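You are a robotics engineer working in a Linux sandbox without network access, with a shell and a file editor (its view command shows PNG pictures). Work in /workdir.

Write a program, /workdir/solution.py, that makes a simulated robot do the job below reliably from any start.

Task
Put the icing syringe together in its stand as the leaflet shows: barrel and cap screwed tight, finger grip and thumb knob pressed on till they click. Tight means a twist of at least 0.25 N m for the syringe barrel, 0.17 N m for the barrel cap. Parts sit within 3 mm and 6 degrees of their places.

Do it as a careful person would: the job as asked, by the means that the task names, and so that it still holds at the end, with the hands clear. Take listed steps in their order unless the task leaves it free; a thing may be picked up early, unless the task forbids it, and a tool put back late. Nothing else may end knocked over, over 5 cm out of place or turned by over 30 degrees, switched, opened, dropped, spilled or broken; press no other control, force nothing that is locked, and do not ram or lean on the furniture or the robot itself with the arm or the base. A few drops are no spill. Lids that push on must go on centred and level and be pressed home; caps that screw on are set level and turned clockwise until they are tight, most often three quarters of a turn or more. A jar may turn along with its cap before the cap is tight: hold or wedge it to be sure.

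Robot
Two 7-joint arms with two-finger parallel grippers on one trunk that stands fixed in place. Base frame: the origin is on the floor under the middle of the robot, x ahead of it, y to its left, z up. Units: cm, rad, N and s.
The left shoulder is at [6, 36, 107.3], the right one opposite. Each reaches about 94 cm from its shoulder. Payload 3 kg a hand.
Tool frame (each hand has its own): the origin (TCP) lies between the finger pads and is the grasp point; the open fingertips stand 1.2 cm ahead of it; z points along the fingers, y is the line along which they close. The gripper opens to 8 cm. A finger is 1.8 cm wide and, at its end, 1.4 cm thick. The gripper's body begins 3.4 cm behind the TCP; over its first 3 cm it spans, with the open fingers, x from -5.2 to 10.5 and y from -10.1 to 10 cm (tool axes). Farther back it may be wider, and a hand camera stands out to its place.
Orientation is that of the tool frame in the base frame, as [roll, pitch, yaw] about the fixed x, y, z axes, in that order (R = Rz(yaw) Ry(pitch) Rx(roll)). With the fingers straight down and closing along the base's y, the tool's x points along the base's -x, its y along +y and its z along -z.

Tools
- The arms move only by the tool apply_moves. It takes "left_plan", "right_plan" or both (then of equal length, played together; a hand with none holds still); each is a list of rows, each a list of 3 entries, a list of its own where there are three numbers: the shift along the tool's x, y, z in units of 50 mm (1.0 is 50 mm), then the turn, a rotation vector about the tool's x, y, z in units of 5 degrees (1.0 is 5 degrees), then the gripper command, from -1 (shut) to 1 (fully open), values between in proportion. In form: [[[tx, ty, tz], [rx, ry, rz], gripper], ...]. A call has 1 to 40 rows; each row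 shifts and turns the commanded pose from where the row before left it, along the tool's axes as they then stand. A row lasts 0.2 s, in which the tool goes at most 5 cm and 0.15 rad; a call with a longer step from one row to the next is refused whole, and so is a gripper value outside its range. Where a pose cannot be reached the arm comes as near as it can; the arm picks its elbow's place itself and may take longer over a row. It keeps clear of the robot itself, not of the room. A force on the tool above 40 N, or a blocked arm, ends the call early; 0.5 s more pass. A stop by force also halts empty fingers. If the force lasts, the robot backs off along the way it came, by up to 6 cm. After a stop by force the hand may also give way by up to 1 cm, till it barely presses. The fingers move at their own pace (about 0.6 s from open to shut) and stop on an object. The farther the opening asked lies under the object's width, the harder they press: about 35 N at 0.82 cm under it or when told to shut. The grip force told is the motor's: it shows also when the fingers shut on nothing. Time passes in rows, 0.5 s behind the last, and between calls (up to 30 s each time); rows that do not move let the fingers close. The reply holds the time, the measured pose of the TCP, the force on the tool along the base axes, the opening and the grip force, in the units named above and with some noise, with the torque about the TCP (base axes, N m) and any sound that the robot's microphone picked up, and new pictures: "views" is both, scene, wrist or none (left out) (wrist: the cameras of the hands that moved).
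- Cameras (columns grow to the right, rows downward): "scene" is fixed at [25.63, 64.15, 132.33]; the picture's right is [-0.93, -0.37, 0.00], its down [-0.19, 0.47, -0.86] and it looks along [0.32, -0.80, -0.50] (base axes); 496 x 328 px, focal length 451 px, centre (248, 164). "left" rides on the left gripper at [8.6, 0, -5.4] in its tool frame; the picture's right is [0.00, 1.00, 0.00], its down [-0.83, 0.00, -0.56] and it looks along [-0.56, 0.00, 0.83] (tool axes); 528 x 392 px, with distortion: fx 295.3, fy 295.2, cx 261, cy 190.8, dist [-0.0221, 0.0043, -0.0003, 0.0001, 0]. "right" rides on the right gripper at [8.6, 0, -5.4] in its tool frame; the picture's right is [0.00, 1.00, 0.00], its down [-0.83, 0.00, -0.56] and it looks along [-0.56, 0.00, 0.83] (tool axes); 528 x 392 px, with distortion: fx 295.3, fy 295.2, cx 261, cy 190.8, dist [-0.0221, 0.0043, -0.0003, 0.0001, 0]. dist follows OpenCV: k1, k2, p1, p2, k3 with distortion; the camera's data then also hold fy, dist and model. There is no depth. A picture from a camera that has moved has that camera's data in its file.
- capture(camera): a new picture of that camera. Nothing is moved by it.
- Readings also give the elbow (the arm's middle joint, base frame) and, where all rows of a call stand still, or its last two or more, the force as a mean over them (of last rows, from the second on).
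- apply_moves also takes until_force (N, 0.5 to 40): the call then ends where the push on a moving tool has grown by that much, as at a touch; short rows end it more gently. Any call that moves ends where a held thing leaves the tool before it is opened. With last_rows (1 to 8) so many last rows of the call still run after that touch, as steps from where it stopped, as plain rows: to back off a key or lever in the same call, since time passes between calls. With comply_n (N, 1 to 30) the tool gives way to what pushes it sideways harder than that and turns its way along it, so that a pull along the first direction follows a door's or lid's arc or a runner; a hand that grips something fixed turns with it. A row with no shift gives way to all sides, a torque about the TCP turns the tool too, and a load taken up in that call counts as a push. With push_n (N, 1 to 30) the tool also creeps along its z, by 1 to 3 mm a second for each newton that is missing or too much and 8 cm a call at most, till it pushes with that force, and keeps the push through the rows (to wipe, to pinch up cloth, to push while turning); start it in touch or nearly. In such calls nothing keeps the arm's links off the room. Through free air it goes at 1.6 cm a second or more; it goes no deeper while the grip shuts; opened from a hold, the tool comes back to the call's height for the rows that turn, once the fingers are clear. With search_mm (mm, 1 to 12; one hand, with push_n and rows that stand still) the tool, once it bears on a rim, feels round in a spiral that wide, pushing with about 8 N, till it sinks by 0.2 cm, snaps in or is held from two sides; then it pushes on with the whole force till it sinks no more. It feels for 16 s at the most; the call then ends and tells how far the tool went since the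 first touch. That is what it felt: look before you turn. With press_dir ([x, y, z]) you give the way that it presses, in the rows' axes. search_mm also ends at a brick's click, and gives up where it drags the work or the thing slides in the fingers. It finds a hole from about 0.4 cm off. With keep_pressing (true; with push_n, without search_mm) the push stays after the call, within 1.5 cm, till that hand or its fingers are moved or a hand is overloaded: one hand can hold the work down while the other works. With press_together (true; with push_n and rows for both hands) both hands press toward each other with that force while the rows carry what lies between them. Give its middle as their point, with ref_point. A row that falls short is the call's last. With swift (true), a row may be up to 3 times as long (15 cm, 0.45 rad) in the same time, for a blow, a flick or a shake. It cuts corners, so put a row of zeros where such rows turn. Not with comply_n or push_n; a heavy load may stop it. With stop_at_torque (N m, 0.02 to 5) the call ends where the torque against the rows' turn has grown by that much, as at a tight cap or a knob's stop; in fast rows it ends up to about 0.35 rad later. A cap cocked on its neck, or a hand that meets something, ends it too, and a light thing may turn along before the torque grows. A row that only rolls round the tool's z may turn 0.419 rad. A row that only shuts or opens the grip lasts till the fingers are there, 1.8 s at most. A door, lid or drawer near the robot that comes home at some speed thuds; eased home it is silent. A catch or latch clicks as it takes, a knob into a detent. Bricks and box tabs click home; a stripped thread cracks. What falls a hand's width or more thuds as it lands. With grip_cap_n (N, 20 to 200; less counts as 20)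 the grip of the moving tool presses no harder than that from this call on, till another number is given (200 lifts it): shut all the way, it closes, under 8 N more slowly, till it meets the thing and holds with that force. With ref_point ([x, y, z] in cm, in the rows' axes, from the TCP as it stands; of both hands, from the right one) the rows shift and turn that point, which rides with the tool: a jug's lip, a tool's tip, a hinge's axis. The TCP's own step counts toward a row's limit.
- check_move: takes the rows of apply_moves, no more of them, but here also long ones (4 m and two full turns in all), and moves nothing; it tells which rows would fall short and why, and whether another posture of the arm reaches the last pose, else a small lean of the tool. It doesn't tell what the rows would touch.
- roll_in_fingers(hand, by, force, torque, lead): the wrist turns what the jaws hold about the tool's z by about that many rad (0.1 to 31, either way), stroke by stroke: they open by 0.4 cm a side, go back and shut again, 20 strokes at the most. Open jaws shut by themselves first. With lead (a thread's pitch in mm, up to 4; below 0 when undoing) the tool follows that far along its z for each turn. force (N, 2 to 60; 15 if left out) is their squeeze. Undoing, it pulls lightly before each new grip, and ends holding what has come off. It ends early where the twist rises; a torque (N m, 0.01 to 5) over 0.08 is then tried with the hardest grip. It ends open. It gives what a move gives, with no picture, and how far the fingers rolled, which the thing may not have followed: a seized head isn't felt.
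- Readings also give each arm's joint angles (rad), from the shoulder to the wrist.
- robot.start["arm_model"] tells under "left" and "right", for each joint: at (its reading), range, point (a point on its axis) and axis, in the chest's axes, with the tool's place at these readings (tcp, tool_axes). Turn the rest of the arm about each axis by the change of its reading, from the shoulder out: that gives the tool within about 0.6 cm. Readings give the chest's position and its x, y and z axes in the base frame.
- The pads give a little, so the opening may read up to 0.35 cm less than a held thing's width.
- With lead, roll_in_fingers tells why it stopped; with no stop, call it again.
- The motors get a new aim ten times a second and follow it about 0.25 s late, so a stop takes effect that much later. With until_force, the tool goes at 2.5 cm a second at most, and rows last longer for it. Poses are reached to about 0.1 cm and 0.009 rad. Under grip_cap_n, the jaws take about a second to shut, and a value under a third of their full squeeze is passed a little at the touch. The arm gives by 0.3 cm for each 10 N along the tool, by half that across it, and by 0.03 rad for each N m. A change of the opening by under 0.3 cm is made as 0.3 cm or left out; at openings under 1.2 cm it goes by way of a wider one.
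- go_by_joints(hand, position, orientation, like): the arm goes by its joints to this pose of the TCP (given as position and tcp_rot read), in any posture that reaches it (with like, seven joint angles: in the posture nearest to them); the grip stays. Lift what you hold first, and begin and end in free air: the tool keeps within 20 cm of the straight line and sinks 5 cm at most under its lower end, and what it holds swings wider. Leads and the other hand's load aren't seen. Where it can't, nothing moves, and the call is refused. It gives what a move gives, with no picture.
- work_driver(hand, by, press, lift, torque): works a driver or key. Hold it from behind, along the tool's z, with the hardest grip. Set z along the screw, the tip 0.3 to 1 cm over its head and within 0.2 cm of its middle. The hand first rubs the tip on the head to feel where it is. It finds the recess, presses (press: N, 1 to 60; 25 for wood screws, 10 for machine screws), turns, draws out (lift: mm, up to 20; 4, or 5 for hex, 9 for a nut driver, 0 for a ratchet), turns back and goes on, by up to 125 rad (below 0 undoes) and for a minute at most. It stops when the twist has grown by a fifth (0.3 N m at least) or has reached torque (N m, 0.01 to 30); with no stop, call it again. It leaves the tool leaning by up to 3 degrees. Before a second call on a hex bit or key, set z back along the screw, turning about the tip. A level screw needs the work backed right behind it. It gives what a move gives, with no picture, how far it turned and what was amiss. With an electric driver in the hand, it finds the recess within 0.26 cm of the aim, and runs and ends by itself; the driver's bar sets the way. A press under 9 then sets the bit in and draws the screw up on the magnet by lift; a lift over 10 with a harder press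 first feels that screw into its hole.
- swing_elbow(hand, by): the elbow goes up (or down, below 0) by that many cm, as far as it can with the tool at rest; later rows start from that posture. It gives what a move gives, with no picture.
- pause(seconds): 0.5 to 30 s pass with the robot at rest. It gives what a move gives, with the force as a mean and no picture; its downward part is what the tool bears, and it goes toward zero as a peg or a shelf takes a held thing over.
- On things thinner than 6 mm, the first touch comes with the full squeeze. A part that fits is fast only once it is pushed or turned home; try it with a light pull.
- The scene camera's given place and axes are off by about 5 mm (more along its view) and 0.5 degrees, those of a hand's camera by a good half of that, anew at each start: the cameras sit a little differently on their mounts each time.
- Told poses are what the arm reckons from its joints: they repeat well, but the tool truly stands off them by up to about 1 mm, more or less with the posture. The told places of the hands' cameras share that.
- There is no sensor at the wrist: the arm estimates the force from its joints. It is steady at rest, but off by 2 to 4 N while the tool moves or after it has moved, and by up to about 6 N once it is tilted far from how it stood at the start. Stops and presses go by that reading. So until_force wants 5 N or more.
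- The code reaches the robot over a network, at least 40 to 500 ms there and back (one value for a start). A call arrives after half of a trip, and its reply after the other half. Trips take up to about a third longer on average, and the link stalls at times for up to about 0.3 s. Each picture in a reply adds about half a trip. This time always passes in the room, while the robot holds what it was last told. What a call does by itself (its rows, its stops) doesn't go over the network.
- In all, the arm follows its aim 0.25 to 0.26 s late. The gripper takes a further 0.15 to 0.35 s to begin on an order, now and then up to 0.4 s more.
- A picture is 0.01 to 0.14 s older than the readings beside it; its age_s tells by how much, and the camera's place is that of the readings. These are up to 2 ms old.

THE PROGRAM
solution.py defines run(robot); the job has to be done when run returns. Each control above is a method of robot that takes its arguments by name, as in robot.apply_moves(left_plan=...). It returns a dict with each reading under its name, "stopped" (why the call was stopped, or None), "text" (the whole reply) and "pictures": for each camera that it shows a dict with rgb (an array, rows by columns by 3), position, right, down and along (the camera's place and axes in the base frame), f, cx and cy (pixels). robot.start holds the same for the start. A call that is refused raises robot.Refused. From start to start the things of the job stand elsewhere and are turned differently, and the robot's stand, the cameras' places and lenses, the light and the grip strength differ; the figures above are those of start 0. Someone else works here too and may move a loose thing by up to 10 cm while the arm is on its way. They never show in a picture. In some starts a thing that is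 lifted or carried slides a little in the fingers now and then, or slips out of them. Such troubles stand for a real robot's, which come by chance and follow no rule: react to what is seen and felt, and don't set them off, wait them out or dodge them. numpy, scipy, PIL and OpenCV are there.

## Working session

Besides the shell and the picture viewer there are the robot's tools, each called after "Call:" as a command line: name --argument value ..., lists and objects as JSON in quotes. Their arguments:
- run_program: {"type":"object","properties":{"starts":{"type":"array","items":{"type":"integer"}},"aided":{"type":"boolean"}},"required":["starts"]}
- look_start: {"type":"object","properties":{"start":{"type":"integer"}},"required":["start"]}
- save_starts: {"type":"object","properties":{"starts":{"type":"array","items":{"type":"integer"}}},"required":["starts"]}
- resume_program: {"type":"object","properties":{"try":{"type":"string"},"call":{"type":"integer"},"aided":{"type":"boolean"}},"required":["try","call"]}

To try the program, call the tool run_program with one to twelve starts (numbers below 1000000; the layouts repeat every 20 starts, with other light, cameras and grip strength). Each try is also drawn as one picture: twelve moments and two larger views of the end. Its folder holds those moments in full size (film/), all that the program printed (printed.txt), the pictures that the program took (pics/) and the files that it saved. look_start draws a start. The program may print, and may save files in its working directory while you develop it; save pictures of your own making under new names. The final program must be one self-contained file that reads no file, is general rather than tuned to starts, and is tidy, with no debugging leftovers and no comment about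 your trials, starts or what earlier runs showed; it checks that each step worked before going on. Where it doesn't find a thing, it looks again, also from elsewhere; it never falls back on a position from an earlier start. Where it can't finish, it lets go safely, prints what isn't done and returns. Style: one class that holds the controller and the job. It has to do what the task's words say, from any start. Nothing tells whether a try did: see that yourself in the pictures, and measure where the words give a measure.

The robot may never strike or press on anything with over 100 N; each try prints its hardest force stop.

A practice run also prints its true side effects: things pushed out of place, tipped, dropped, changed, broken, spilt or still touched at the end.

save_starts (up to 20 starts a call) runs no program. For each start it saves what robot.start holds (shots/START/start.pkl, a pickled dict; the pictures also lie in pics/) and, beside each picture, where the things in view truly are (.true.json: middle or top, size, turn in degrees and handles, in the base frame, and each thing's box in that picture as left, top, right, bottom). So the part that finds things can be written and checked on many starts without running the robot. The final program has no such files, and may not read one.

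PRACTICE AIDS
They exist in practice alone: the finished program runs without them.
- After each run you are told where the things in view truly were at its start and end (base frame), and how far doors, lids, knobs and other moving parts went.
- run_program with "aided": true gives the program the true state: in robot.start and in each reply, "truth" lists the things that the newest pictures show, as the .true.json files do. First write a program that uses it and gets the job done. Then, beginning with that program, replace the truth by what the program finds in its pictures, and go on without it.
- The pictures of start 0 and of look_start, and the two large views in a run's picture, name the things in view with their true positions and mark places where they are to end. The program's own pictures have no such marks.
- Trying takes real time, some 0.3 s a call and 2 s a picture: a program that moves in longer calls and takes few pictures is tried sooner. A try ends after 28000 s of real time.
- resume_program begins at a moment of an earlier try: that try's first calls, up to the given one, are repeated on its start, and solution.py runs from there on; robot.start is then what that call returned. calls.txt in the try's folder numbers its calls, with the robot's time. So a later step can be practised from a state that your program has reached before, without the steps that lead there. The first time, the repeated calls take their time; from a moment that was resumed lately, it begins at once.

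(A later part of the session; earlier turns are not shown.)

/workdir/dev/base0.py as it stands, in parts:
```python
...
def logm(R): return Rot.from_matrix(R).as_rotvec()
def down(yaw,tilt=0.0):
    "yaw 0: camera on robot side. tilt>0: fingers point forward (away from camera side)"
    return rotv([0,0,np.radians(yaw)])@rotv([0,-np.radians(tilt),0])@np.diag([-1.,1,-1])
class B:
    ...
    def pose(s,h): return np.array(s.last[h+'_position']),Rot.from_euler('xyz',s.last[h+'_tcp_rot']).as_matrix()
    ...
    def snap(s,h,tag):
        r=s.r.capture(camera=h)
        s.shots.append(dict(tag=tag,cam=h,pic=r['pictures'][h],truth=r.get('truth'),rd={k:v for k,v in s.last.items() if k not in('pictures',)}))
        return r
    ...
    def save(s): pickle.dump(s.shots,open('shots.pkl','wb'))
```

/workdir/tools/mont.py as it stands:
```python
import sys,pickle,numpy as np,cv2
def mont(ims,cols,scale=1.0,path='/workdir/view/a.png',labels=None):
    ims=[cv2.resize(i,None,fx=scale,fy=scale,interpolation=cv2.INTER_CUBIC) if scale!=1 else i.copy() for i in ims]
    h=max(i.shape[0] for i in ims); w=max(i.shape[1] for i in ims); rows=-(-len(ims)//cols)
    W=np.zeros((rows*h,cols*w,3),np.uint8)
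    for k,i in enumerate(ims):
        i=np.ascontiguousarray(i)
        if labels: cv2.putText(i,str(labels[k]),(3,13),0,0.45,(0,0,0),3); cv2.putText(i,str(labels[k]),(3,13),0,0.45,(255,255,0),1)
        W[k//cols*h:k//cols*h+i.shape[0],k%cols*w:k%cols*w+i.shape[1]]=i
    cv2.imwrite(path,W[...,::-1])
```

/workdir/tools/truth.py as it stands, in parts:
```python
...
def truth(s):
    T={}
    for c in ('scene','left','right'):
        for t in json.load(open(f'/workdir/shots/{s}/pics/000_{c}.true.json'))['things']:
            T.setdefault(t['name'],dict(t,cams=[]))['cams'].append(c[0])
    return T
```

View /workdir/view/a.png

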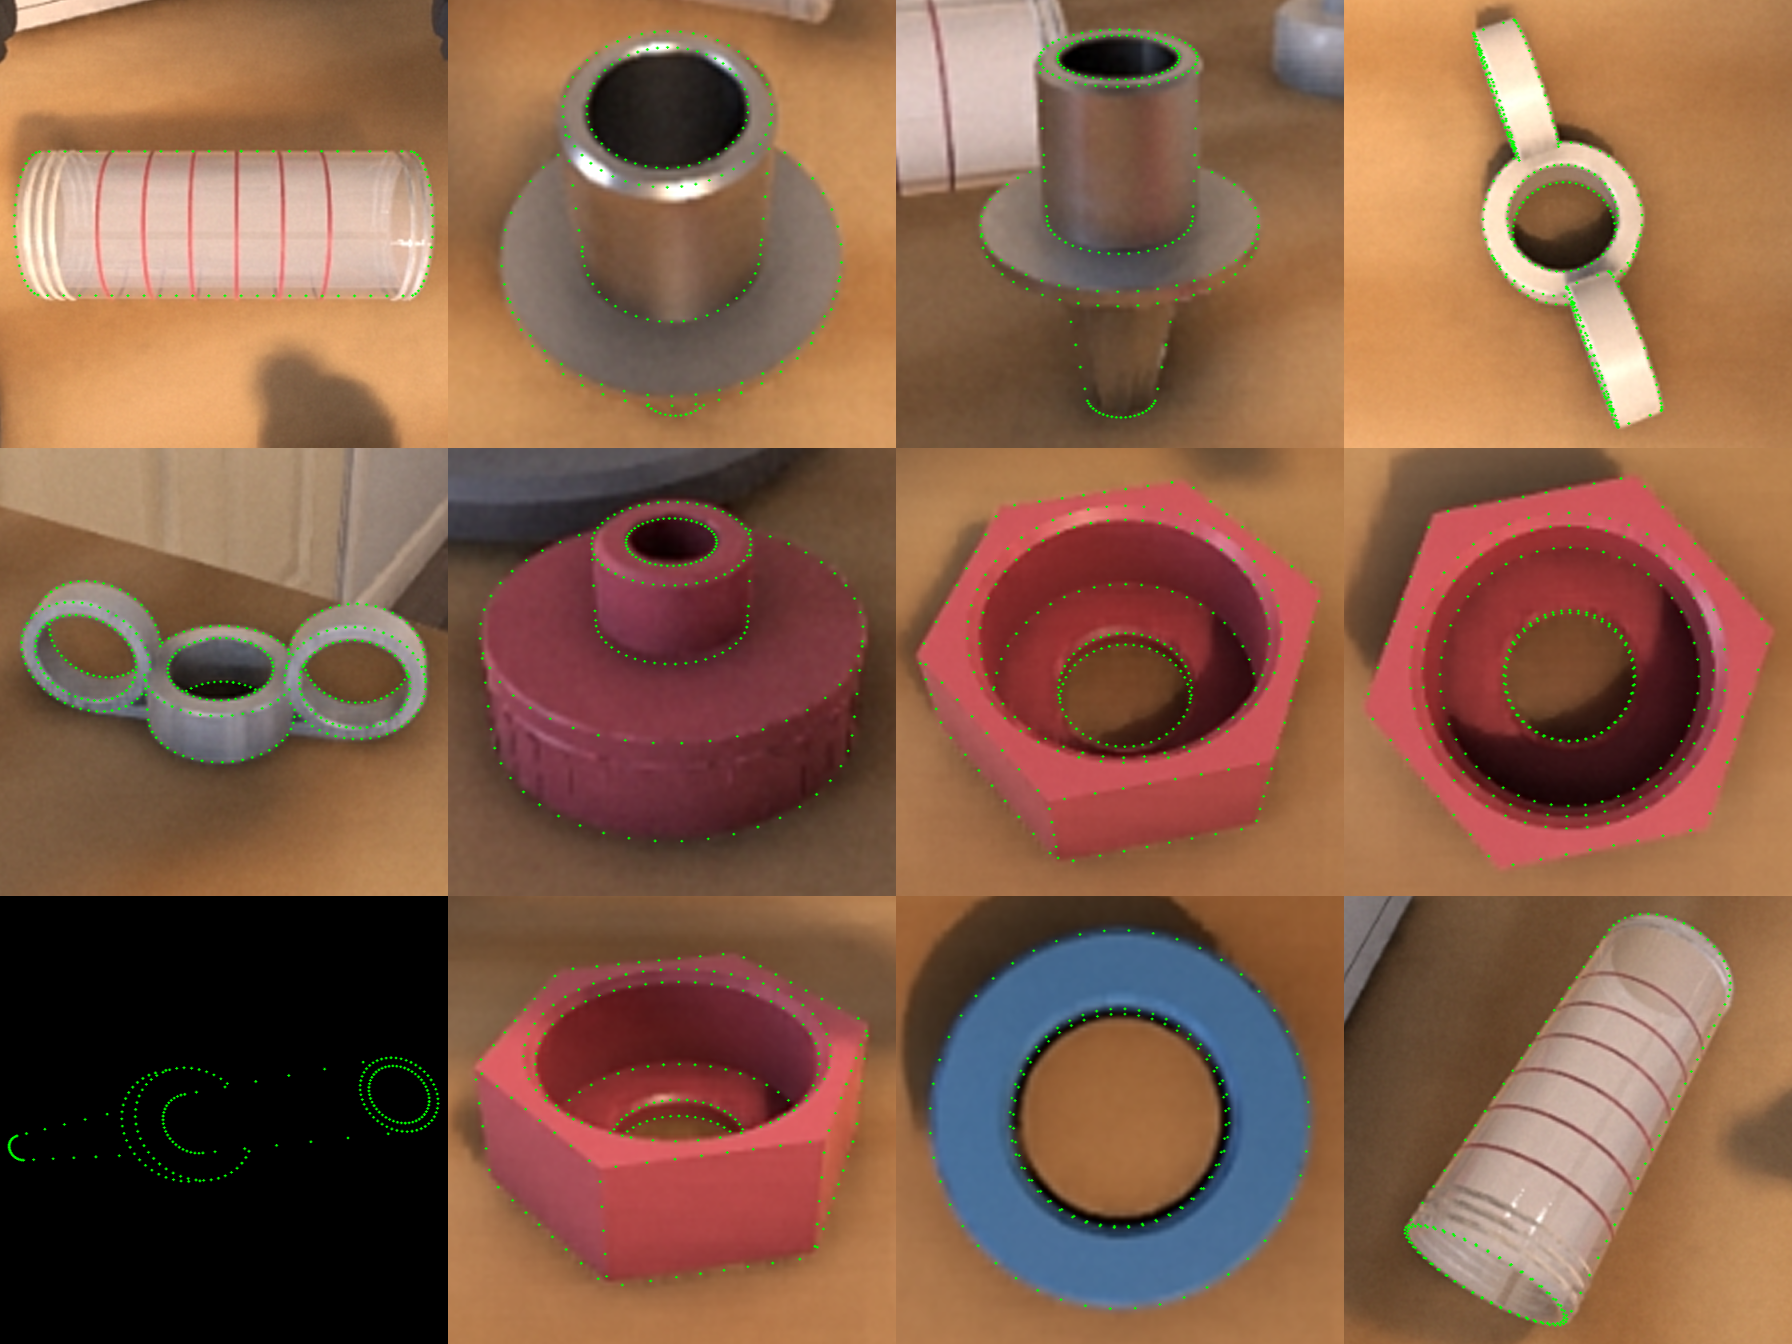

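```bash
cd /workdir; cat >> dev/base0.py <<'E'
    def short(s,h,tag=''):
        r=s.last; p,R=s.pose(h)
        extra=[l for l in r['text'].split('\n') if not l.startswith(('left_','right_','chest','time'))]
        print(tag,'t',r['time'],p,'tilt',logm(R@down(np.degrees(np.arctan2(R[1,1],R[0,1]))-90).T).round(3),'F',r[h+'_wrist_force'],'M',r[h+'_wrist_torque'],'op',r[h+'_opening'],r[h+'_gripper_force'],r['stopped'],extra)
    def mv(s,h,p,R=None,step=4.5,ang=0.14,tag='',**kw):
        p=np.array(p,float)
        if R is None: R=s.pose(h)[1]
        rows=s.rows(h,p,R,step,ang)
        for i in range(0,len(rows),40):
            s.last=s.r.apply_moves(**{h+'_plan':rows[i:i+40]},**kw)
            if s.last['stopped']: break
        if tag: s.short(h,tag)
    def fine(s,h,p,R):
        for i in range(3):
            s.mv(h,p,R,1.5)
            q,Q=s.pose(h)
            if np.linalg.norm(q-p)<0.035: break
        print('fine',i,(q-p).round(2),logm(Q@R.T).round(3))
    def width(s,h,w,**kw):
        s.g[h]=w/4-1; s.last=s.r.apply_moves(**{h+'_plan':[[[0,0,0],[0,0,0],s.g[h]]]},**kw); s.short(h,'width %.1f'%w)
    def still(s,h,n,tag='still',**kw):
        s.last=s.r.apply_moves(**{h+'_plan':[[[0,0,0],[0,0,0],s.g[h]]]*n},**kw); s.short(h,tag)
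    def see(s,h,tag,names=()):
        r=s.snap(h,tag)
        for t in r.get('truth') or []:
            s.truth[t['name']]=t
            if any(n in t['name'] for n in names): print('   TRUTH',tag,t['name'],t['centre'],t['yaw'],t['tilt'],t['foot_top_z'])
E
cat dev/base0.py > solution.py; cat >> solution.py <<'E'
def run(robot):
    b=B(robot); T=b.truth; h='left'
    b.mv('right',[45,-30,105]); 
    p=np.array([52.,21,95]); R=down(0)
    b.mv(h,p,R,tag='go')
    for i in range(2): b.still(h,1)
    for d in ([.05,0,0],[.05,0,0],[.05,0,0],[-.05,0,0],[-.05,0,0],[0,.05,0],[0,.05,0],[0,0,.05],[0,0,.05]):
        b.last=robot.apply_moves(left_plan=[[[-d[0]/5,d[1]/5,-d[2]/5],[0,0,0],1]]); b.short(h,str(d))
    r=robot.check_move(left_plan=[[[0,-4,0],[0,0,0],1],[[-10,0,0],[0,0,0],1],[[10,0,0],[0,0,40],1]]); print({k:v for k,v in r.items() if k!='truth'})
    r=robot.check_move(left_plan=[[[0,-4,0],[0,0,0],1]]); print({k:v for k,v in r.items() if k!='truth'})
    S=np.array(T['syringe stand']['centre'][:2])+[-.05,.05]
    def pick(name,z,yaw,w,cap,off=(0,.05)):
        c=np.array(T[name]['centre'][:2])+off; R=down(yaw)
        q,_=b.pose(h); b.mv(h,[q[0],q[1],max(q[2],92)]); b.g[h]=min(8,w+2)/4-1; b.mv(h,[*c,92],R); b.mv(h,[*c,z+4],R); b.fine(h,[*c,z],R)
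        b.width(h,0,grip_cap_n=cap); b.see(h,'held '+name,[name]); b.mv(h,[*c,z+3],R,1.5); b.mv(h,[*c,90],R,tag='lifted')
    pick('nozzle ring',74+2.3,11,5,30)
    R=down(0); b.mv(h,[*S,88],R); b.fine(h,[*S,83.5],R); b.see(h,'over',['ring','stand'])
    b.mv(h,[*S,81.5],R,0.3,until_force=8,tag='down'); b.see(h,'in',['ring','stand'])
    b.width(h,6.5); b.mv(h,[*S,88],R); b.see(h,'ring done',['ring','stand'])
    b.mv(h,[55,30,100],R); h='right'
    pick('star nozzle',74+5.65+0.3,0,2.1,25)
    R=down(20); b.mv(h,[*S,90],R); b.fine(h,[*S,86],R); b.see(h,'over',['nozzle'])
    b.mv(h,[*S,82.5],R,0.3,until_force=6,tag='down'); b.see(h,'in',['nozzle'])
    b.width(h,4); b.mv(h,[*S,88],R); b.see(h,'nozzle done',['nozzle'])
    b.mv(h,[50,-20,100],R); h='left'
    pick('silicone seal',78.25+1.2,0,4,20,(-.08,.05))
    R=down(0); b.mv(h,[*S,88],R); b.fine(h,[*S,84.6],R); b.see(h,'over',['seal'])
    b.mv(h,[*S,82.5],R,0.3,until_force=6,tag='down'); b.see(h,'in',['seal'])
    b.width(h,5); b.mv(h,[*S,88],R); b.see(h,'seal done',['seal','nozzle'])
    b.mv(h,[50,32,102],R)
    b.save()
E
```

```text
(no output)
```

Call:
run_program --starts '[4]' --aided true

```text
start 4: the program ran to its end; ended at 76 s after 77 calls; force stops 0; side effects: none; picture: runs/006_start4/film.png
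truly, at the start (base frame, cm): syringe stand middle [61.6, 9.2, 77.2], turned -90.0 degrees; nozzle ring middle [52.2, 21.2, 75.1], turned -169.0 degrees; star nozzle middle [55.3, -6.4, 76.8], turned -63.0 degrees; silicone seal middle [65.6, 28.6, 78.4], turned -89.0 degrees; syringe plunger middle [64.5, -17.8, 80.7], turned 51.0 degrees; syringe barrel middle [64.5, -4.4, 76.0], turned 75.0 degrees; barrel cap middle [51.6, 6.3, 75.4], turned -90.0 degrees; finger grip middle [52.6, -17.6, 75.3], turned -159.0 degrees; thumb knob middle [49.1, -8.6, 74.9], turned -93.0 degrees; syringe leaflet middle [80.0, 7.5, 88.3], turned -91.0 degrees; nozzle holder middle [65.6, 25.0, 76.2], turned -89.0 degrees
truly, at the end (base frame, cm): syringe stand middle [61.6, 9.2, 77.2], turned -90.0 degrees; nozzle ring middle [61.7, 9.3, 81.5], turned -180.0 degrees; star nozzle middle [61.7, 9.3, 80.7], turned -48.0 degrees; silicone seal middle [61.6, 9.3, 83.3], turned -89.0 degrees; syringe plunger middle [64.5, -17.8, 80.7], turned 51.0 degrees; syringe barrel middle [64.5, -4.4, 76.0], turned 75.0 degrees; barrel cap middle [51.6, 6.3, 75.4], turned -90.0 degrees; finger grip middle [52.6, -17.6, 75.3], turned -159.0 degrees; thumb knob middle [49.1, -8.6, 74.9], turned -93.0 degrees; nozzle holder middle [65.6, 25.0, 76.2], turned -89.0 degrees; syringe leaflet middle [80.0, 7.5, 88.3], turned -91.0 degrees
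llow a turn about the tool's z of: [2.094, -4.363]", "stopped in row 10 (right hand): the force on the tool changed by as much as was asked; the commanded pose now lies on the row's line, as far along as the tool got"]
   TRUTH in nozzle ring [61.6, 9.3, 81.5] -180.0 0 [80.5, 82.6]
   TRUTH in star nozzle [61.6, 9.2, 80.8] -47.0 0 [77.9, 83.6]
   TRUTH in nozzle holder [65.6, 25.0, 76.2] -89.0 0 [74.0, 78.4]
width 4.0 t 51.5 [61.62  9.26 83.83] tilt [ 0.003  0.001 -0.   ] F [1.5, -2.1, 0.1] M [0.28, 0.18, -0.01] op 3.99 0.1 None ["right joints allow a turn about the tool's z of: [2.094, -4.363]"]
   TRUTH nozzle done nozzle ring [61.7, 9.3, 81.5] -179.0 1 [80.4, 82.6]
   TRUTH nozzle done star nozzle [61.7, 9.2, 80.7] -48.0 1 [77.8, 83.6]
   TRUTH nozzle done nozzle holder [65.6, 25.0, 76.2] -89.0 0 [74.0, 78.4]
fine 2 [ 0.   -0.03 -0.01] [ 0.007 -0.004 -0.   ]
width 0.0 t 63.7 [65.52 28.63 79.43] tilt [ 0.007 -0.004 -0.   ] F [-1.3, -1.4, 1.0] M [0.23, -0.32, 0.15] op 3.86 20.7 None ["left joints allow a turn about the tool's z of: [4.363, -2.618]"]
   TRUTH held silicone seal silicone seal [65.6, 28.7, 78.4] -89.0 0 [78.1, 78.7]
lifted t 66.1 [65.54 28.66 89.98] tilt [0.004 0.003 0.   ] F [-2.0, -1.7, 0.1] M [0.17, -0.46, 0.13] op 3.86 20.6 None ["left joints allow a turn about the tool's z of: [4.363, -2.618]"]
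fine 2 [-0.    0.    0.07] [ 0.004 -0.001  0.002]
   TRUTH over silicone seal [61.6, 9.3, 83.7] -89.0 1 [83.3, 84.0]
down t 71.9 [61.61  9.2  84.34] tilt [0.006 0.002 0.   ] F [-0.5, 0.2, 1.4] M [-0.02, -0.16, -0.04] op 3.86 20.6 stopped in row 4 (left hand): the force on the tool changed by as much as was asked; the commanded pose now lies on the row's line, as far along as the tool got ["left joints allow a turn about the tool's z of: [4.712, -2.269]", "stopped in row 4 (left hand): the force on the tool changed by as much as was asked; the commanded pose now lies on the row's line, as far along as the tool got"]
   TRUTH in silicone seal [61.6, 9.2, 83.3] -89.0 1 [83.0, 83.7]
width 5.0 t 73.2 [61.5   9.26 84.35] tilt [0.006 0.002 0.   ] F [-0.3, 0.3, 1.2] M [-0.06, -0.28, -0.01] op 4.97 0.0 None ["left joints allow a turn about the tool's z of: [4.712, -2.269]"]
   TRUTH seal done nozzle ring [61.7, 9.3, 81.5] -180.0 2 [80.3, 82.7]
   TRUTH seal done star nozzle [61.7, 9.3, 80.7] -48.0 2 [77.8, 83.6]
   TRUTH seal done silicone seal [61.6, 9.3, 83.3] -89.0 1 [83.0, 83.7]
   TRUTH seal done nozzle holder [65.6, 25.0, 76.2] -89.0 0 [74.0, 78.4]
```

```bash
cd /workdir; cut -c1-420 runs/006_start4/printed.txt | sed "s/.left joints allow[^]]*\]//; s/.right joints allow[^]]*\]//" | head -42; python3 - <<'E'
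import sys; sys.path.insert(0,'tools')
from mont import *
S=pickle.load(open('runs/006_start4/shots.pkl','rb'))
mont([s['pic']['rgb'][::-1,::-1][:260,110:420] for s in S],4,1.4,labels=[s['tag'] for s in S])
print(S[0]['rd'].keys()); print(S[0]['rd']['text'])
E
```

```text
go t 2.4 [51.95 20.96 95.03] tilt [-0.002 -0.002  0.   ] F [0.2, -1.9, 1.9] M [0.28, 0.11, 0.08] op 8.0 0.1 None ["]
still t 3.1 [51.96 20.95 95.03] tilt [-0.001 -0.    -0.   ] F [0.5, -1.8, 1.9] M [0.26, 0.14, 0.06] op 8.0 0.2 None ["]
still t 3.9 [51.97 20.95 95.03] tilt [-0.001 -0.    -0.   ] F [0.5, -2.2, 1.9] M [0.3, 0.13, 0.07] op 8.0 0.0 None ["]
[0.05, 0, 0] t 4.7 [51.97 20.95 95.03] tilt [-0.001 -0.    -0.   ] F [0.3, -2.0, 1.9] M [0.27, 0.11, 0.08] op 8.0 0.0 None ["]
[0.05, 0, 0] t 5.5 [52.08 21.01 95.04] tilt [-0.001 -0.    -0.   ] F [-0.3, -1.5, 1.1] M [0.21, 0.08, 0.09] op 8.0 0.1 None ["]
[0.05, 0, 0] t 6.3 [52.07 21.   95.04] tilt [-0.001 -0.    -0.   ] F [-0.3, -1.8, 1.3] M [0.23, 0.07, 0.09] op 8.0 0.1 None ["]
[-0.05, 0, 0] t 7.0 [52.07 21.   95.05] tilt [-0.001 -0.    -0.   ] F [-0.4, -1.7, 1.1] M [0.22, 0.08, 0.09] op 8.0 0.0 None ["]
[-0.05, 0, 0] t 7.8 [52.07 21.   95.04] tilt [-0.001 -0.    -0.   ] F [-0.5, -1.7, 1.0] M [0.22, 0.07, 0.09] op 8.0 0.0 None ["]
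[0, 0.05, 0] t 8.6 [52.07 21.   95.04] tilt [-0.001 -0.    -0.   ] F [-0.5, -1.8, 1.0] M [0.23, 0.05, 0.09] op 8.0 0.0 None ["]
[0, 0.05, 0] t 9.4 [52.02 21.09 95.04] tilt [-0.001 -0.    -0.   ] F [-0.2, -1.6, 0.6] M [0.29, -0.01, 0.02] op 8.0 0.0 None ["]
[0, 0, 0.05] t 10.2 [52.02 21.09 95.04] tilt [-0.001 -0.    -0.   ] F [-0.2, -1.6, 1.0] M [0.29, -0.02, 0.01] op 8.0 0.0 None ["]
[0, 0, 0.05] t 10.9 [52.01 21.1  95.13] tilt [-0.001 -0.    -0.   ] F [0.1, -2.0, 0.5] M [0.32, 0.04, -0.06] op 8.0 0.2 None ["]
{'stopped': None, 'text': 'left hand would fall short: row 2, 3 (row 2: the arm is stretched; short by 23.7 cm and 0.0 rad; another posture of the arm reaches the last pose)', 'left hand would fall short': 'row 2, 3 (row 2: the arm is stretched; short by 23.7 cm and 0.0 rad; another posture of the arm reaches the last pose)', 'pictures': {}}
{'stopped': None, 'text': 'every row is in reach', 'every row is in reach': '', 'pictures': {}}
fine 2 [ 0.02 -0.04  0.1 ] [-0.003 -0.003 -0.005]
width 0.0 t 18.5 [52.22 21.22 76.39] tilt [-0.003 -0.003  0.   ] F [-0.1, -0.1, 1.2] M [0.24, -0.16, 0.11] op 5.68 30.8 None ["]
   TRUTH held nozzle ring nozzle ring [52.2, 21.2, 75.1] -169.0 0 [74.0, 76.1]
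lifted t 20.8 [52.11 21.35 90.06] tilt [-0.001 -0.    -0.   ] F [0.1, -1.4, 0.0] M [0.32, 0.1, -0.16] op 5.68 31.0 None ["]
fine 2 [-0.04 -0.03 -0.01] [ 0.002 -0.005 -0.007]
   TRUTH over syringe stand [61.6, 9.2, 77.2] -90.0 0 [74.0, 80.5]
   TRUTH over nozzle ring [61.6, 9.2, 82.1] 180.0 0 [81.1, 83.2]
   TRUTH over syringe plunger [64.5, -17.8, 80.7] 51.0 0 [74.0, 87.5]
   TRUTH over syringe barrel [64.5, -4.4, 76.0] 75.0 90 [74.0, 78.0]
   TRUTH over syringe leaflet [80.0, 7.5, 88.3] -91.0 0 [74.0, 102.7]
down t 26.6 [61.57  9.23 82.86] tilt [ 0.    -0.005 -0.   ] F [-1.3, 1.0, 2.3] M [-0.1, -0.15, 0.17] op 5.68 31.6 stopped in row 4 (left hand): the force on the tool changed by as much as was asked; the commanded pose now lies on the row's line, as far along as the tool got [", "stopped in row 4 (left hand): the force on the tool changed by as much as wa
   TRUTH in syringe stand [61.6, 9.2, 77.2] -90.0 0 [74.0, 80.5]
   TRUTH in nozzle ring [61.6, 9.2, 81.6] 180.0 0 [80.5, 82.6]
   TRUTH in syringe plunger [64.5, -17.8, 80.7] 51.0 0 [74.0, 87.5]
   TRUTH in syringe barrel [64.5, -4.4, 76.0] 75.0 90 [74.0, 78.0]
   TRUTH in syringe leaflet [80.0, 7.5, 88.3] -91.0 0 [74.0, 102.7]
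width 6.5 t 27.9 [61.58  9.23 82.86] tilt [-0.001 -0.005  0.   ] F [-0.6, 1.1, 1.9] M [-0.11, -0.12, 0.11] op 6.47 0.1 None ["]
   TRUTH ring done syringe stand [61.6, 9.2, 77.2] -90.0 0 [74.0, 80.5]
   TRUTH ring done nozzle ring [61.6, 9.2, 81.6] -180.0 0 [80.5, 82.6]
   TRUTH ring done syringe plunger [64.5, -17.8, 80.7] 51.0 0 [74.0, 87.5]
   TRUTH ring done syringe barrel [64.5, -4.4, 76.0] 75.0 90 [74.0, 78.0]
   TRUTH ring done syringe leaflet [80.0, 7.5, 88.3] -91.0 0 [74.0, 102.7]
fine 1 [-0.01  0.   -0.03] [-0.001 -0.     0.001]
width 0.0 t 39.6 [55.29 -6.35 79.93] tilt [-0.001 -0.    -0.   ] F [-1.1, -0.5, 0.4] M [0.17, -0.19, 0.09] op 1.99 24.6 None ["]
   TRUTH held star nozzle star nozzle [55.3, -6.4, 76.9] -67.0 1 [74.0, 79.7]
lifted t 41.9 [55.28 -6.4  89.93] tilt [-0.001  0.002 -0.   ] F [-0.2, -2.8, -0.7] M [0.51, 0.0, 0.22] op 1.99 24.8 None ["]
fine 2 [ 0.03 -0.03 -0.04] [0.005 0.004 0.002]
   TRUTH over nozzle ring [61.6, 9.2, 81.6] -180.0 0 [80.5, 82.6]
dict_keys(['stopped', 'text', 'time', 'left_position', 'left_tcp_rot', 'left_wrist_force', 'left_mean force', 'left_wrist_torque', 'left_opening', 'left_gripper_force', 'left_joint angles', 'left_elbow', 'right_position', 'right_tcp_rot', 'right_wrist_force', 'right_mean force', 'right_wrist_torque', 'right_opening', 'right_gripper_force', 'right_joint angles', 'right_elbow', "left joints allow a turn about the tool's z of", 'chest position', 'chest axes', 'truth'])
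time: 18.5
left_position: [52.22, 21.22, 76.39]
left_tcp_rot: [-3.138, 0.002, -2.955]
left_wrist_force: [-0.1, -0.1, 1.2]
left_mean force: [-0.04, -0.08, 1.31]
left_wrist_torque: [0.24, -0.16, 0.11]
left_opening: 5.68
left_gripper_force: 30.8
left_joint angles: [0.234, 0.464, 0.059, 2.409, -0.091, 0.267, 0.56]
left_elbow: [26.79, 30.51, 131.9]
right_position: [44.98, -30.01, 104.99]
right_tcp_rot: [-3.141, 0.0, -3.141]
right_wrist_force: [-0.7, -3.1, 2.2]
right_mean force: [-0.68, -3.1, 2.17]
right_wrist_torque: [0.31, -0.14, 0.09]
right_opening: 8.0
right_gripper_force: 0.0
right_joint angles: [0.08, -0.447, 0.068, 2.583, 0.035, 1.004, 0.124]
right_elbow: [-0.19, -35.9, 139.4]
left joints allow a turn about the tool's z of: [4.887, -2.269]
chest position: [0.02, -0.02, 107.3]
chest axes: [[1.0, 0.0, 0.0], [0.0, 1.0, 0.0], [0.0, 0.0, 1.0]]
```

View /workdir/view/a.png

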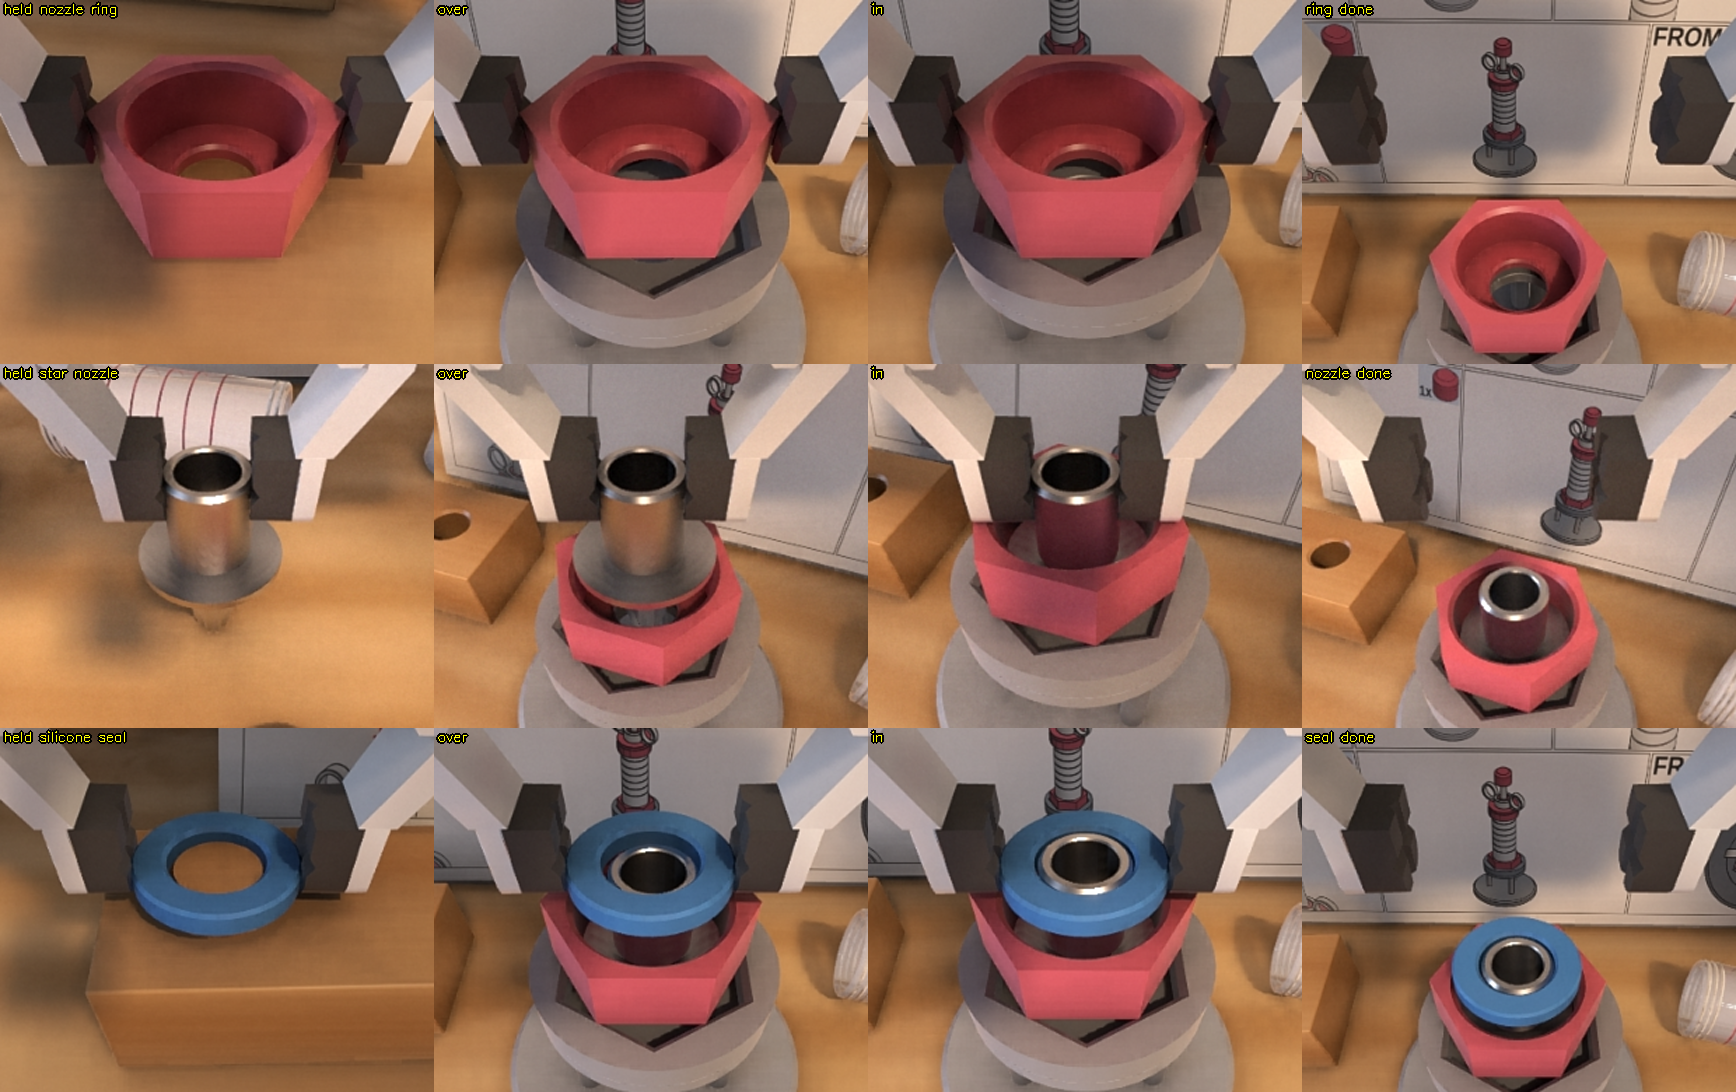

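```bash
cd /workdir; python3 - <<'E'
s=open('dev/base0.py').read()
s=s.replace("""    def fine(s,h,p,R):
        for i in range(3):
            s.mv(h,p,R,1.5)
            q,Q=s.pose(h)
            if np.linalg.norm(q-p)<0.035: break
""","""    def fine(s,h,p,R):
        p=np.array(p,float)
        for i in range(3):
            rows=s.rows(h,p+[0,0,.3],R,1.5)+[[list(R.T@[0,0,-.3]/5),[0,0,0],s.g[h]]]
            s.last=s.r.apply_moves(**{h+'_plan':rows})
            q,Q=s.pose(h); print('   land',(q-p).round(2),logm(Q@R.T).round(3))
            if np.linalg.norm(q-p)<0.03: break
""")
s=s.replace("if not l.startswith(('left_','right_','chest','time'))]","if not l.startswith(('left_','right_','chest','time','left joints','right joints','stopped in'))]")
s=s.replace("r['stopped'],extra)","(r['stopped'] or '')[:100],extra)")
s=s.replace("if any(n in t['name'] for n in names)","if any(t['name'].endswith(n) for n in names)")
open('dev/base0.py','w').write(s)
E
cat > dev/x1.py <<'E'
def run(robot):
    b=B(robot); T=b.truth; h='left'
    b.mv('right',[45,-30,105]); 
    S=np.array(T['syringe stand']['centre'][:2])+[-.05,.03]
    def pick(name,z,yaw,w,cap,off=(0,.05)):
        c=np.array(T[name]['centre'][:2])+off; R=down(yaw)
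        q,_=b.pose(h); b.mv(h,[q[0],q[1],max(q[2],92)]); b.g[h]=min(8,w+2)/4-1; b.mv(h,[*c,92],R); b.mv(h,[*c,z+4],R); b.fine(h,[*c,z],R)
        b.width(h,0,grip_cap_n=cap); b.see(h,'held '+name,[name]); b.mv(h,[*c,z+3],R,1.5); b.mv(h,[*c,90],R,tag='lifted')
    pick('nozzle ring',74+2.4,-19,5,30)
    R=down(0); b.mv(h,[*S,88],R); b.fine(h,[*S,83.5],R); b.see(h,'over',['ring','stand'])
    b.mv(h,[*S,81.5],R,0.3,until_force=8,tag='down'); b.see(h,'in',['ring','stand'])
    b.width(h,6.5); b.mv(h,[*S,88],R); b.see(h,'ring done',['ring','stand'])
    b.mv(h,[55,30,100],R); h='right'
    pick('star nozzle',74+5.65+0.3,0,2.1,25)
    R=down(20); b.mv(h,[*S,90],R); b.fine(h,[*S,86],R)
    b.mv(h,[*S,82.0],R,0.3,until_force=6,tag='down'); b.see(h,'in',['nozzle'])
    b.width(h,4); b.mv(h,[*S,88],R); b.see(h,'nozzle done',['nozzle'])
    b.mv(h,[50,-20,100],R); h='left'
    pick('silicone seal',78.2+1.2,0,4,20,(-.08,.05))
    R=down(0); b.mv(h,[*S,88],R); b.fine(h,[*S,83.8],R); b.see(h,'over',['seal'])
    for z in (83.5,83.3,83.1,82.9,82.7,82.5):
        b.mv(h,[*S,z],R,0.3,tag='step')
    b.see(h,'in',['seal'])
    b.width(h,5); b.mv(h,[*S,88],R); b.see(h,'seal done',['seal','nozzle'])
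    b.mv(h,[50,32,102],R)
    b.save()
E
cat dev/base0.py dev/x1.py > solution.py
```

```text
(no output)
```

Call:
run_program --starts '[4]' --aided true

```text
start 4: the program ran to its end; ended at 73 s after 68 calls; force stops 0; side effects: none; picture: runs/007_start4/film.png
truly, at the start (base frame, cm): syringe stand middle [61.6, 9.2, 77.2], turned -90.0 degrees; nozzle ring middle [52.2, 21.2, 75.1], turned -169.0 degrees; star nozzle middle [55.3, -6.4, 76.8], turned -63.0 degrees; silicone seal middle [65.6, 28.6, 78.4], turned -89.0 degrees; syringe plunger middle [64.5, -17.8, 80.7], turned 51.0 degrees; syringe barrel middle [64.5, -4.4, 76.0], turned 75.0 degrees; barrel cap middle [51.6, 6.3, 75.4], turned -90.0 degrees; finger grip middle [52.6, -17.6, 75.3], turned -159.0 degrees; thumb knob middle [49.1, -8.6, 74.9], turned -93.0 degrees; syringe leaflet middle [80.0, 7.5, 88.3], turned -91.0 degrees; nozzle holder middle [65.6, 25.0, 76.2], turned -89.0 degrees
truly, at the end (base frame, cm): syringe stand middle [61.6, 9.2, 77.2], turned -90.0 degrees; nozzle ring middle [61.6, 9.2, 80.7], turned -150.0 degrees; star nozzle middle [61.5, 9.2, 79.8], turned -46.0 degrees; silicone seal middle [61.6, 9.2, 82.0], turned -89.0 degrees; syringe plunger middle [64.5, -17.8, 80.7], turned 51.0 degrees; syringe barrel middle [64.5, -4.4, 76.0], turned 75.0 degrees; barrel cap middle [51.6, 6.3, 75.4], turned -90.0 degrees; finger grip middle [52.6, -17.6, 75.3], turned -159.0 degrees; thumb knob middle [49.1, -8.6, 74.9], turned -93.0 degrees; nozzle holder middle [65.6, 25.0, 76.2], turned -89.0 degrees; syringe leaflet middle [80.0, 7.5, 88.3], turned -91.0 degrees
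.04  0.09] [-0.001 -0.002  0.002]
   land [ 0.02 -0.05  0.  ] [-0.006  0.005  0.002]
   land [-0.    0.04 -0.04] [-0.    -0.003  0.002]
fine 2 [-0.    0.04 -0.04] [-0.    -0.003  0.002]
down t 42.3 [61.55  9.29 82.94] tilt [ 0.004 -0.001 -0.   ] F [1.4, -2.0, 1.0] M [0.44, 0.22, 0.25] op 1.99 23.8 stopped in row 13 (right hand): the force on the tool changed by as much as was asked; the commanded []
   TRUTH in star nozzle [61.5, 9.2, 79.9] -46.0 0 [77.0, 82.7]
width 4.0 t 43.6 [61.54  9.29 82.94] tilt [ 0.004 -0.001 -0.   ] F [1.4, -2.1, 0.8] M [0.44, 0.23, 0.26] op 3.99 0.1  []
   TRUTH nozzle done star nozzle [61.5, 9.2, 79.8] -46.0 0 [77.0, 82.7]
   land [ 0.1   0.03 -0.12] [-0.002 -0.     0.008]
   land [-0.03  0.01  0.03] [ 0.007  0.003 -0.002]
   land [ 0.02 -0.02  0.02] [ 0.001 -0.    -0.002]
fine 2 [ 0.02 -0.02  0.02] [ 0.001 -0.    -0.002]
width 0.0 t 55.0 [65.55 28.64 79.41] tilt [-0.002  0.    -0.   ] F [-1.0, -0.9, 0.5] M [0.24, -0.14, 0.13] op 3.85 19.1  []
   TRUTH held silicone seal silicone seal [65.6, 28.7, 78.4] -89.0 1 [78.1, 78.7]
lifted t 57.0 [65.44 28.67 90.06] tilt [ 0.001 -0.    -0.   ] F [0.6, -0.1, -0.7] M [0.07, -0.06, 0.11] op 3.86 20.1  []
   land [0.03 0.02 0.01] [0.002 0.    0.   ]
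   land [0.03 0.02 0.01] [ 0.002 -0.002  0.   ]
   land [-0.04 -0.04 -0.03] [ 0.002 -0.002  0.   ]
fine 2 [-0.04 -0.04 -0.03] [ 0.002 -0.002  0.   ]
   TRUTH over silicone seal [61.5, 9.2, 82.8] -89.0 1 [82.5, 83.1]
step t 62.9 [61.6   9.21 83.74] tilt [-0.004  0.005 -0.   ] F [-0.4, -2.4, 6.1] M [0.26, -0.17, 0.35] op 3.86 20.2  []
step t 63.9 [61.62  9.2  83.64] tilt [ 0.002 -0.005 -0.   ] F [-0.8, -1.6, 11.5] M [0.28, -0.1, 0.21] op 3.86 19.9  []
step t 64.8 [61.63  9.21 83.39] tilt [-0.006 -0.005  0.   ] F [-1.2, -2.3, 16.2] M [0.15, -0.04, 0.06] op 3.86 20.1  []
step t 65.8 [61.61  9.2  82.92] tilt [-0.001  0.002 -0.   ] F [-0.2, -1.4, 17.6] M [-0.04, -0.18, 0.03] op 3.86 19.6  []
step t 66.6 [61.6   9.2  82.92] tilt [-0.001 -0.004  0.   ] F [0.0, -2.3, 21.0] M [0.01, -0.09, -0.17] op 3.86 19.3  []
step t 67.6 [61.6   9.2  82.92] tilt [-0.001 -0.005  0.   ] F [-0.7, -0.2, 28.5] M [0.06, -0.04, -0.19] op 3.86 20.2  []
   TRUTH in silicone seal [61.6, 9.2, 81.9] -89.0 1 [81.6, 82.3]
width 5.0 t 69.4 [61.59  9.19 82.94] tilt [-0.001 -0.005  0.   ] F [-0.3, -2.0, 1.4] M [0.26, -0.11, 0.14] op 4.97 0.1  []
   TRUTH seal done star nozzle [61.5, 9.2, 79.8] -46.0 0 [77.0, 82.7]
   TRUTH seal done silicone seal [61.6, 9.2, 82.0] -89.0 1 [81.6, 82.3]
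```

```bash
cd /workdir; cat runs/007_start4/printed.txt | cut -c1-260; tail -2 runs/007_start4/calls.txt; python3 - <<'E'
import sys; sys.path.insert(0,'tools')
from mont import *
S=pickle.load(open('runs/007_start4/shots.pkl','rb'))[-4:]
mont([s['pic']['rgb'][::-1,::-1][:260,110:420] for s in S],4,1.4,labels=[s['tag'] for s in S])
E
```

```text
   land [-0.05 -0.03 -0.03] [-0.003 -0.004  0.002]
   land [0.05 0.   0.03] [-0.001  0.002 -0.003]
   land [-0.03 -0.05 -0.04] [-0.001  0.002 -0.003]
fine 2 [-0.03 -0.05 -0.04] [-0.001  0.002 -0.003]
width 0.0 t 9.5 [52.18 21.2  76.37] tilt [-0.001  0.002 -0.   ] F [-0.8, -0.9, 2.0] M [0.11, -0.08, 0.33] op 4.95 30.7  []
   TRUTH held nozzle ring nozzle ring [52.2, 21.2, 75.1] -169.0 0 [74.0, 76.1]
lifted t 12.0 [52.06 21.19 90.02] tilt [ 0.003 -0.004 -0.   ] F [0.1, -1.6, -1.2] M [0.15, 0.07, 0.11] op 4.95 31.1  []
   land [-0.1   0.1  -0.02] [-0.006 -0.002  0.001]
   land [ 0.11 -0.02  0.09] [ 0.002 -0.    -0.   ]
   land [-0.07 -0.02 -0.05] [ 0.002  0.002 -0.   ]
fine 2 [-0.07 -0.02 -0.05] [ 0.002  0.002 -0.   ]
   TRUTH over syringe stand [61.6, 9.2, 77.2] -90.0 0 [74.0, 80.5]
   TRUTH over nozzle ring [61.5, 9.2, 82.2] -150.0 0 [81.1, 83.2]
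down t 19.1 [61.56  9.18 81.96] tilt [0.002 0.002 0.   ] F [-1.1, 0.3, 1.8] M [0.14, -0.47, 0.05] op 4.95 31.2 stopped in row 7 (left hand): the force on the tool changed by as much as was asked; the commanded p []
   TRUTH in syringe stand [61.6, 9.2, 77.2] -90.0 0 [74.0, 80.5]
   TRUTH in nozzle ring [61.6, 9.2, 80.7] -150.0 0 [79.6, 81.7]
width 6.5 t 20.4 [61.54  9.21 81.95] tilt [0.002 0.002 0.   ] F [-0.3, -0.1, 1.6] M [0.24, -0.36, -0.02] op 6.45 0.0  []
   TRUTH ring done syringe stand [61.6, 9.2, 77.2] -90.0 0 [74.0, 80.5]
   TRUTH ring done nozzle ring [61.6, 9.2, 80.7] -150.0 0 [79.6, 81.7]
   land [ 0.01 -0.03 -0.12] [-0.001 -0.     0.001]
   land [-0.01 -0.04  0.02] [-0.001 -0.     0.001]
   land [0.04 0.06 0.01] [-0.001 -0.     0.001]
fine 2 [0.04 0.06 0.01] [-0.001 -0.     0.001]
width 0.0 t 32.0 [55.33 -6.28 79.97] tilt [-0.001 -0.    -0.   ] F [-0.9, -2.1, -1.2] M [0.3, -0.23, 0.2] op 1.99 24.0  []
   TRUTH held star nozzle star nozzle [55.3, -6.3, 76.9] -66.0 1 [74.0, 79.7]
lifted t 34.1 [55.21 -6.36 90.02] tilt [ 0.002 -0.002 -0.   ] F [1.3, -1.9, -2.1] M [0.3, 0.2, 0.09] op 1.99 23.7  []
   land [-0.03 -0.04  0.09] [-0.001 -0.002  0.002]
   land [ 0.02 -0.05  0.  ] [-0.006  0.005  0.002]
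   land [-0.    0.04 -0.04] [-0.    -0.003  0.002]
fine 2 [-0.    0.04 -0.04] [-0.    -0.003  0.002]
down t 42.3 [61.55  9.29 82.94] tilt [ 0.004 -0.001 -0.   ] F [1.4, -2.0, 1.0] M [0.44, 0.22, 0.25] op 1.99 23.8 stopped in row 13 (right hand): the force on the tool changed by as much as was asked; the commanded []
   TRUTH in star nozzle [61.5, 9.2, 79.9] -46.0 0 [77.0, 82.7]
width 4.0 t 43.6 [61.54  9.29 82.94] tilt [ 0.004 -0.001 -0.   ] F [1.4, -2.1, 0.8] M [0.44, 0.23, 0.26] op 3.99 0.1  []
   TRUTH nozzle done star nozzle [61.5, 9.2, 79.8] -46.0 0 [77.0, 82.7]
   land [ 0.1   0.03 -0.12] [-0.002 -0.     0.008]
   land [-0.03  0.01  0.03] [ 0.007  0.003 -0.002]
   land [ 0.02 -0.02  0.02] [ 0.001 -0.    -0.002]
fine 2 [ 0.02 -0.02  0.02] [ 0.001 -0.    -0.002]
width 0.0 t 55.0 [65.55 28.64 79.41] tilt [-0.002  0.    -0.   ] F [-1.0, -0.9, 0.5] M [0.24, -0.14, 0.13] op 3.85 19.1  []
   TRUTH held silicone seal silicone seal [65.6, 28.7, 78.4] -89.0 1 [78.1, 78.7]
lifted t 57.0 [65.44 28.67 90.06] tilt [ 0.001 -0.    -0.   ] F [0.6, -0.1, -0.7] M [0.07, -0.06, 0.11] op 3.86 20.1  []
   land [0.03 0.02 0.01] [0.002 0.    0.   ]
   land [0.03 0.02 0.01] [ 0.002 -0.002  0.   ]
   land [-0.04 -0.04 -0.03] [ 0.002 -0.002  0.   ]
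fine 2 [-0.04 -0.04 -0.03] [ 0.002 -0.002  0.   ]
   TRUTH over silicone seal [61.5, 9.2, 82.8] -89.0 1 [82.5, 83.1]
step t 62.9 [61.6   9.21 83.74] tilt [-0.004  0.005 -0.   ] F [-0.4, -2.4, 6.1] M [0.26, -0.17, 0.35] op 3.86 20.2  []
step t 63.9 [61.62  9.2  83.64] tilt [ 0.002 -0.005 -0.   ] F [-0.8, -1.6, 11.5] M [0.28, -0.1, 0.21] op 3.86 19.9  []
step t 64.8 [61.63  9.21 83.39] tilt [-0.006 -0.005  0.   ] F [-1.2, -2.3, 16.2] M [0.15, -0.04, 0.06] op 3.86 20.1  []
step t 65.8 [61.61  9.2  82.92] tilt [-0.001  0.002 -0.   ] F [-0.2, -1.4, 17.6] M [-0.04, -0.18, 0.03] op 3.86 19.6  []
step t 66.6 [61.6   9.2  82.92] tilt [-0.001 -0.004  0.   ] F [0.0, -2.3, 21.0] M [0.01, -0.09, -0.17] op 3.86 19.3  []
step t 67.6 [61.6   9.2  82.92] tilt [-0.001 -0.005  0.   ] F [-0.7, -0.2, 28.5] M [0.06, -0.04, -0.19] op 3.86 20.2  []
   TRUTH in silicone seal [61.6, 9.2, 81.9] -89.0 1 [81.6, 82.3]
width 5.0 t 69.4 [61.59  9.19 82.94] tilt [-0.001 -0.005  0.   ] F [-0.3, -2.0, 1.4] M [0.26, -0.11, 0.14] op 4.97 0.1  []
   TRUTH seal done star nozzle [61.5, 9.2, 79.8] -46.0 0 [77.0, 82.7]
   TRUTH seal done silicone seal [61.6, 9.2, 82.0] -89.0 1 [81.6, 82.3]
67 70.6 s capture
68 72.6 s apply_moves
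```

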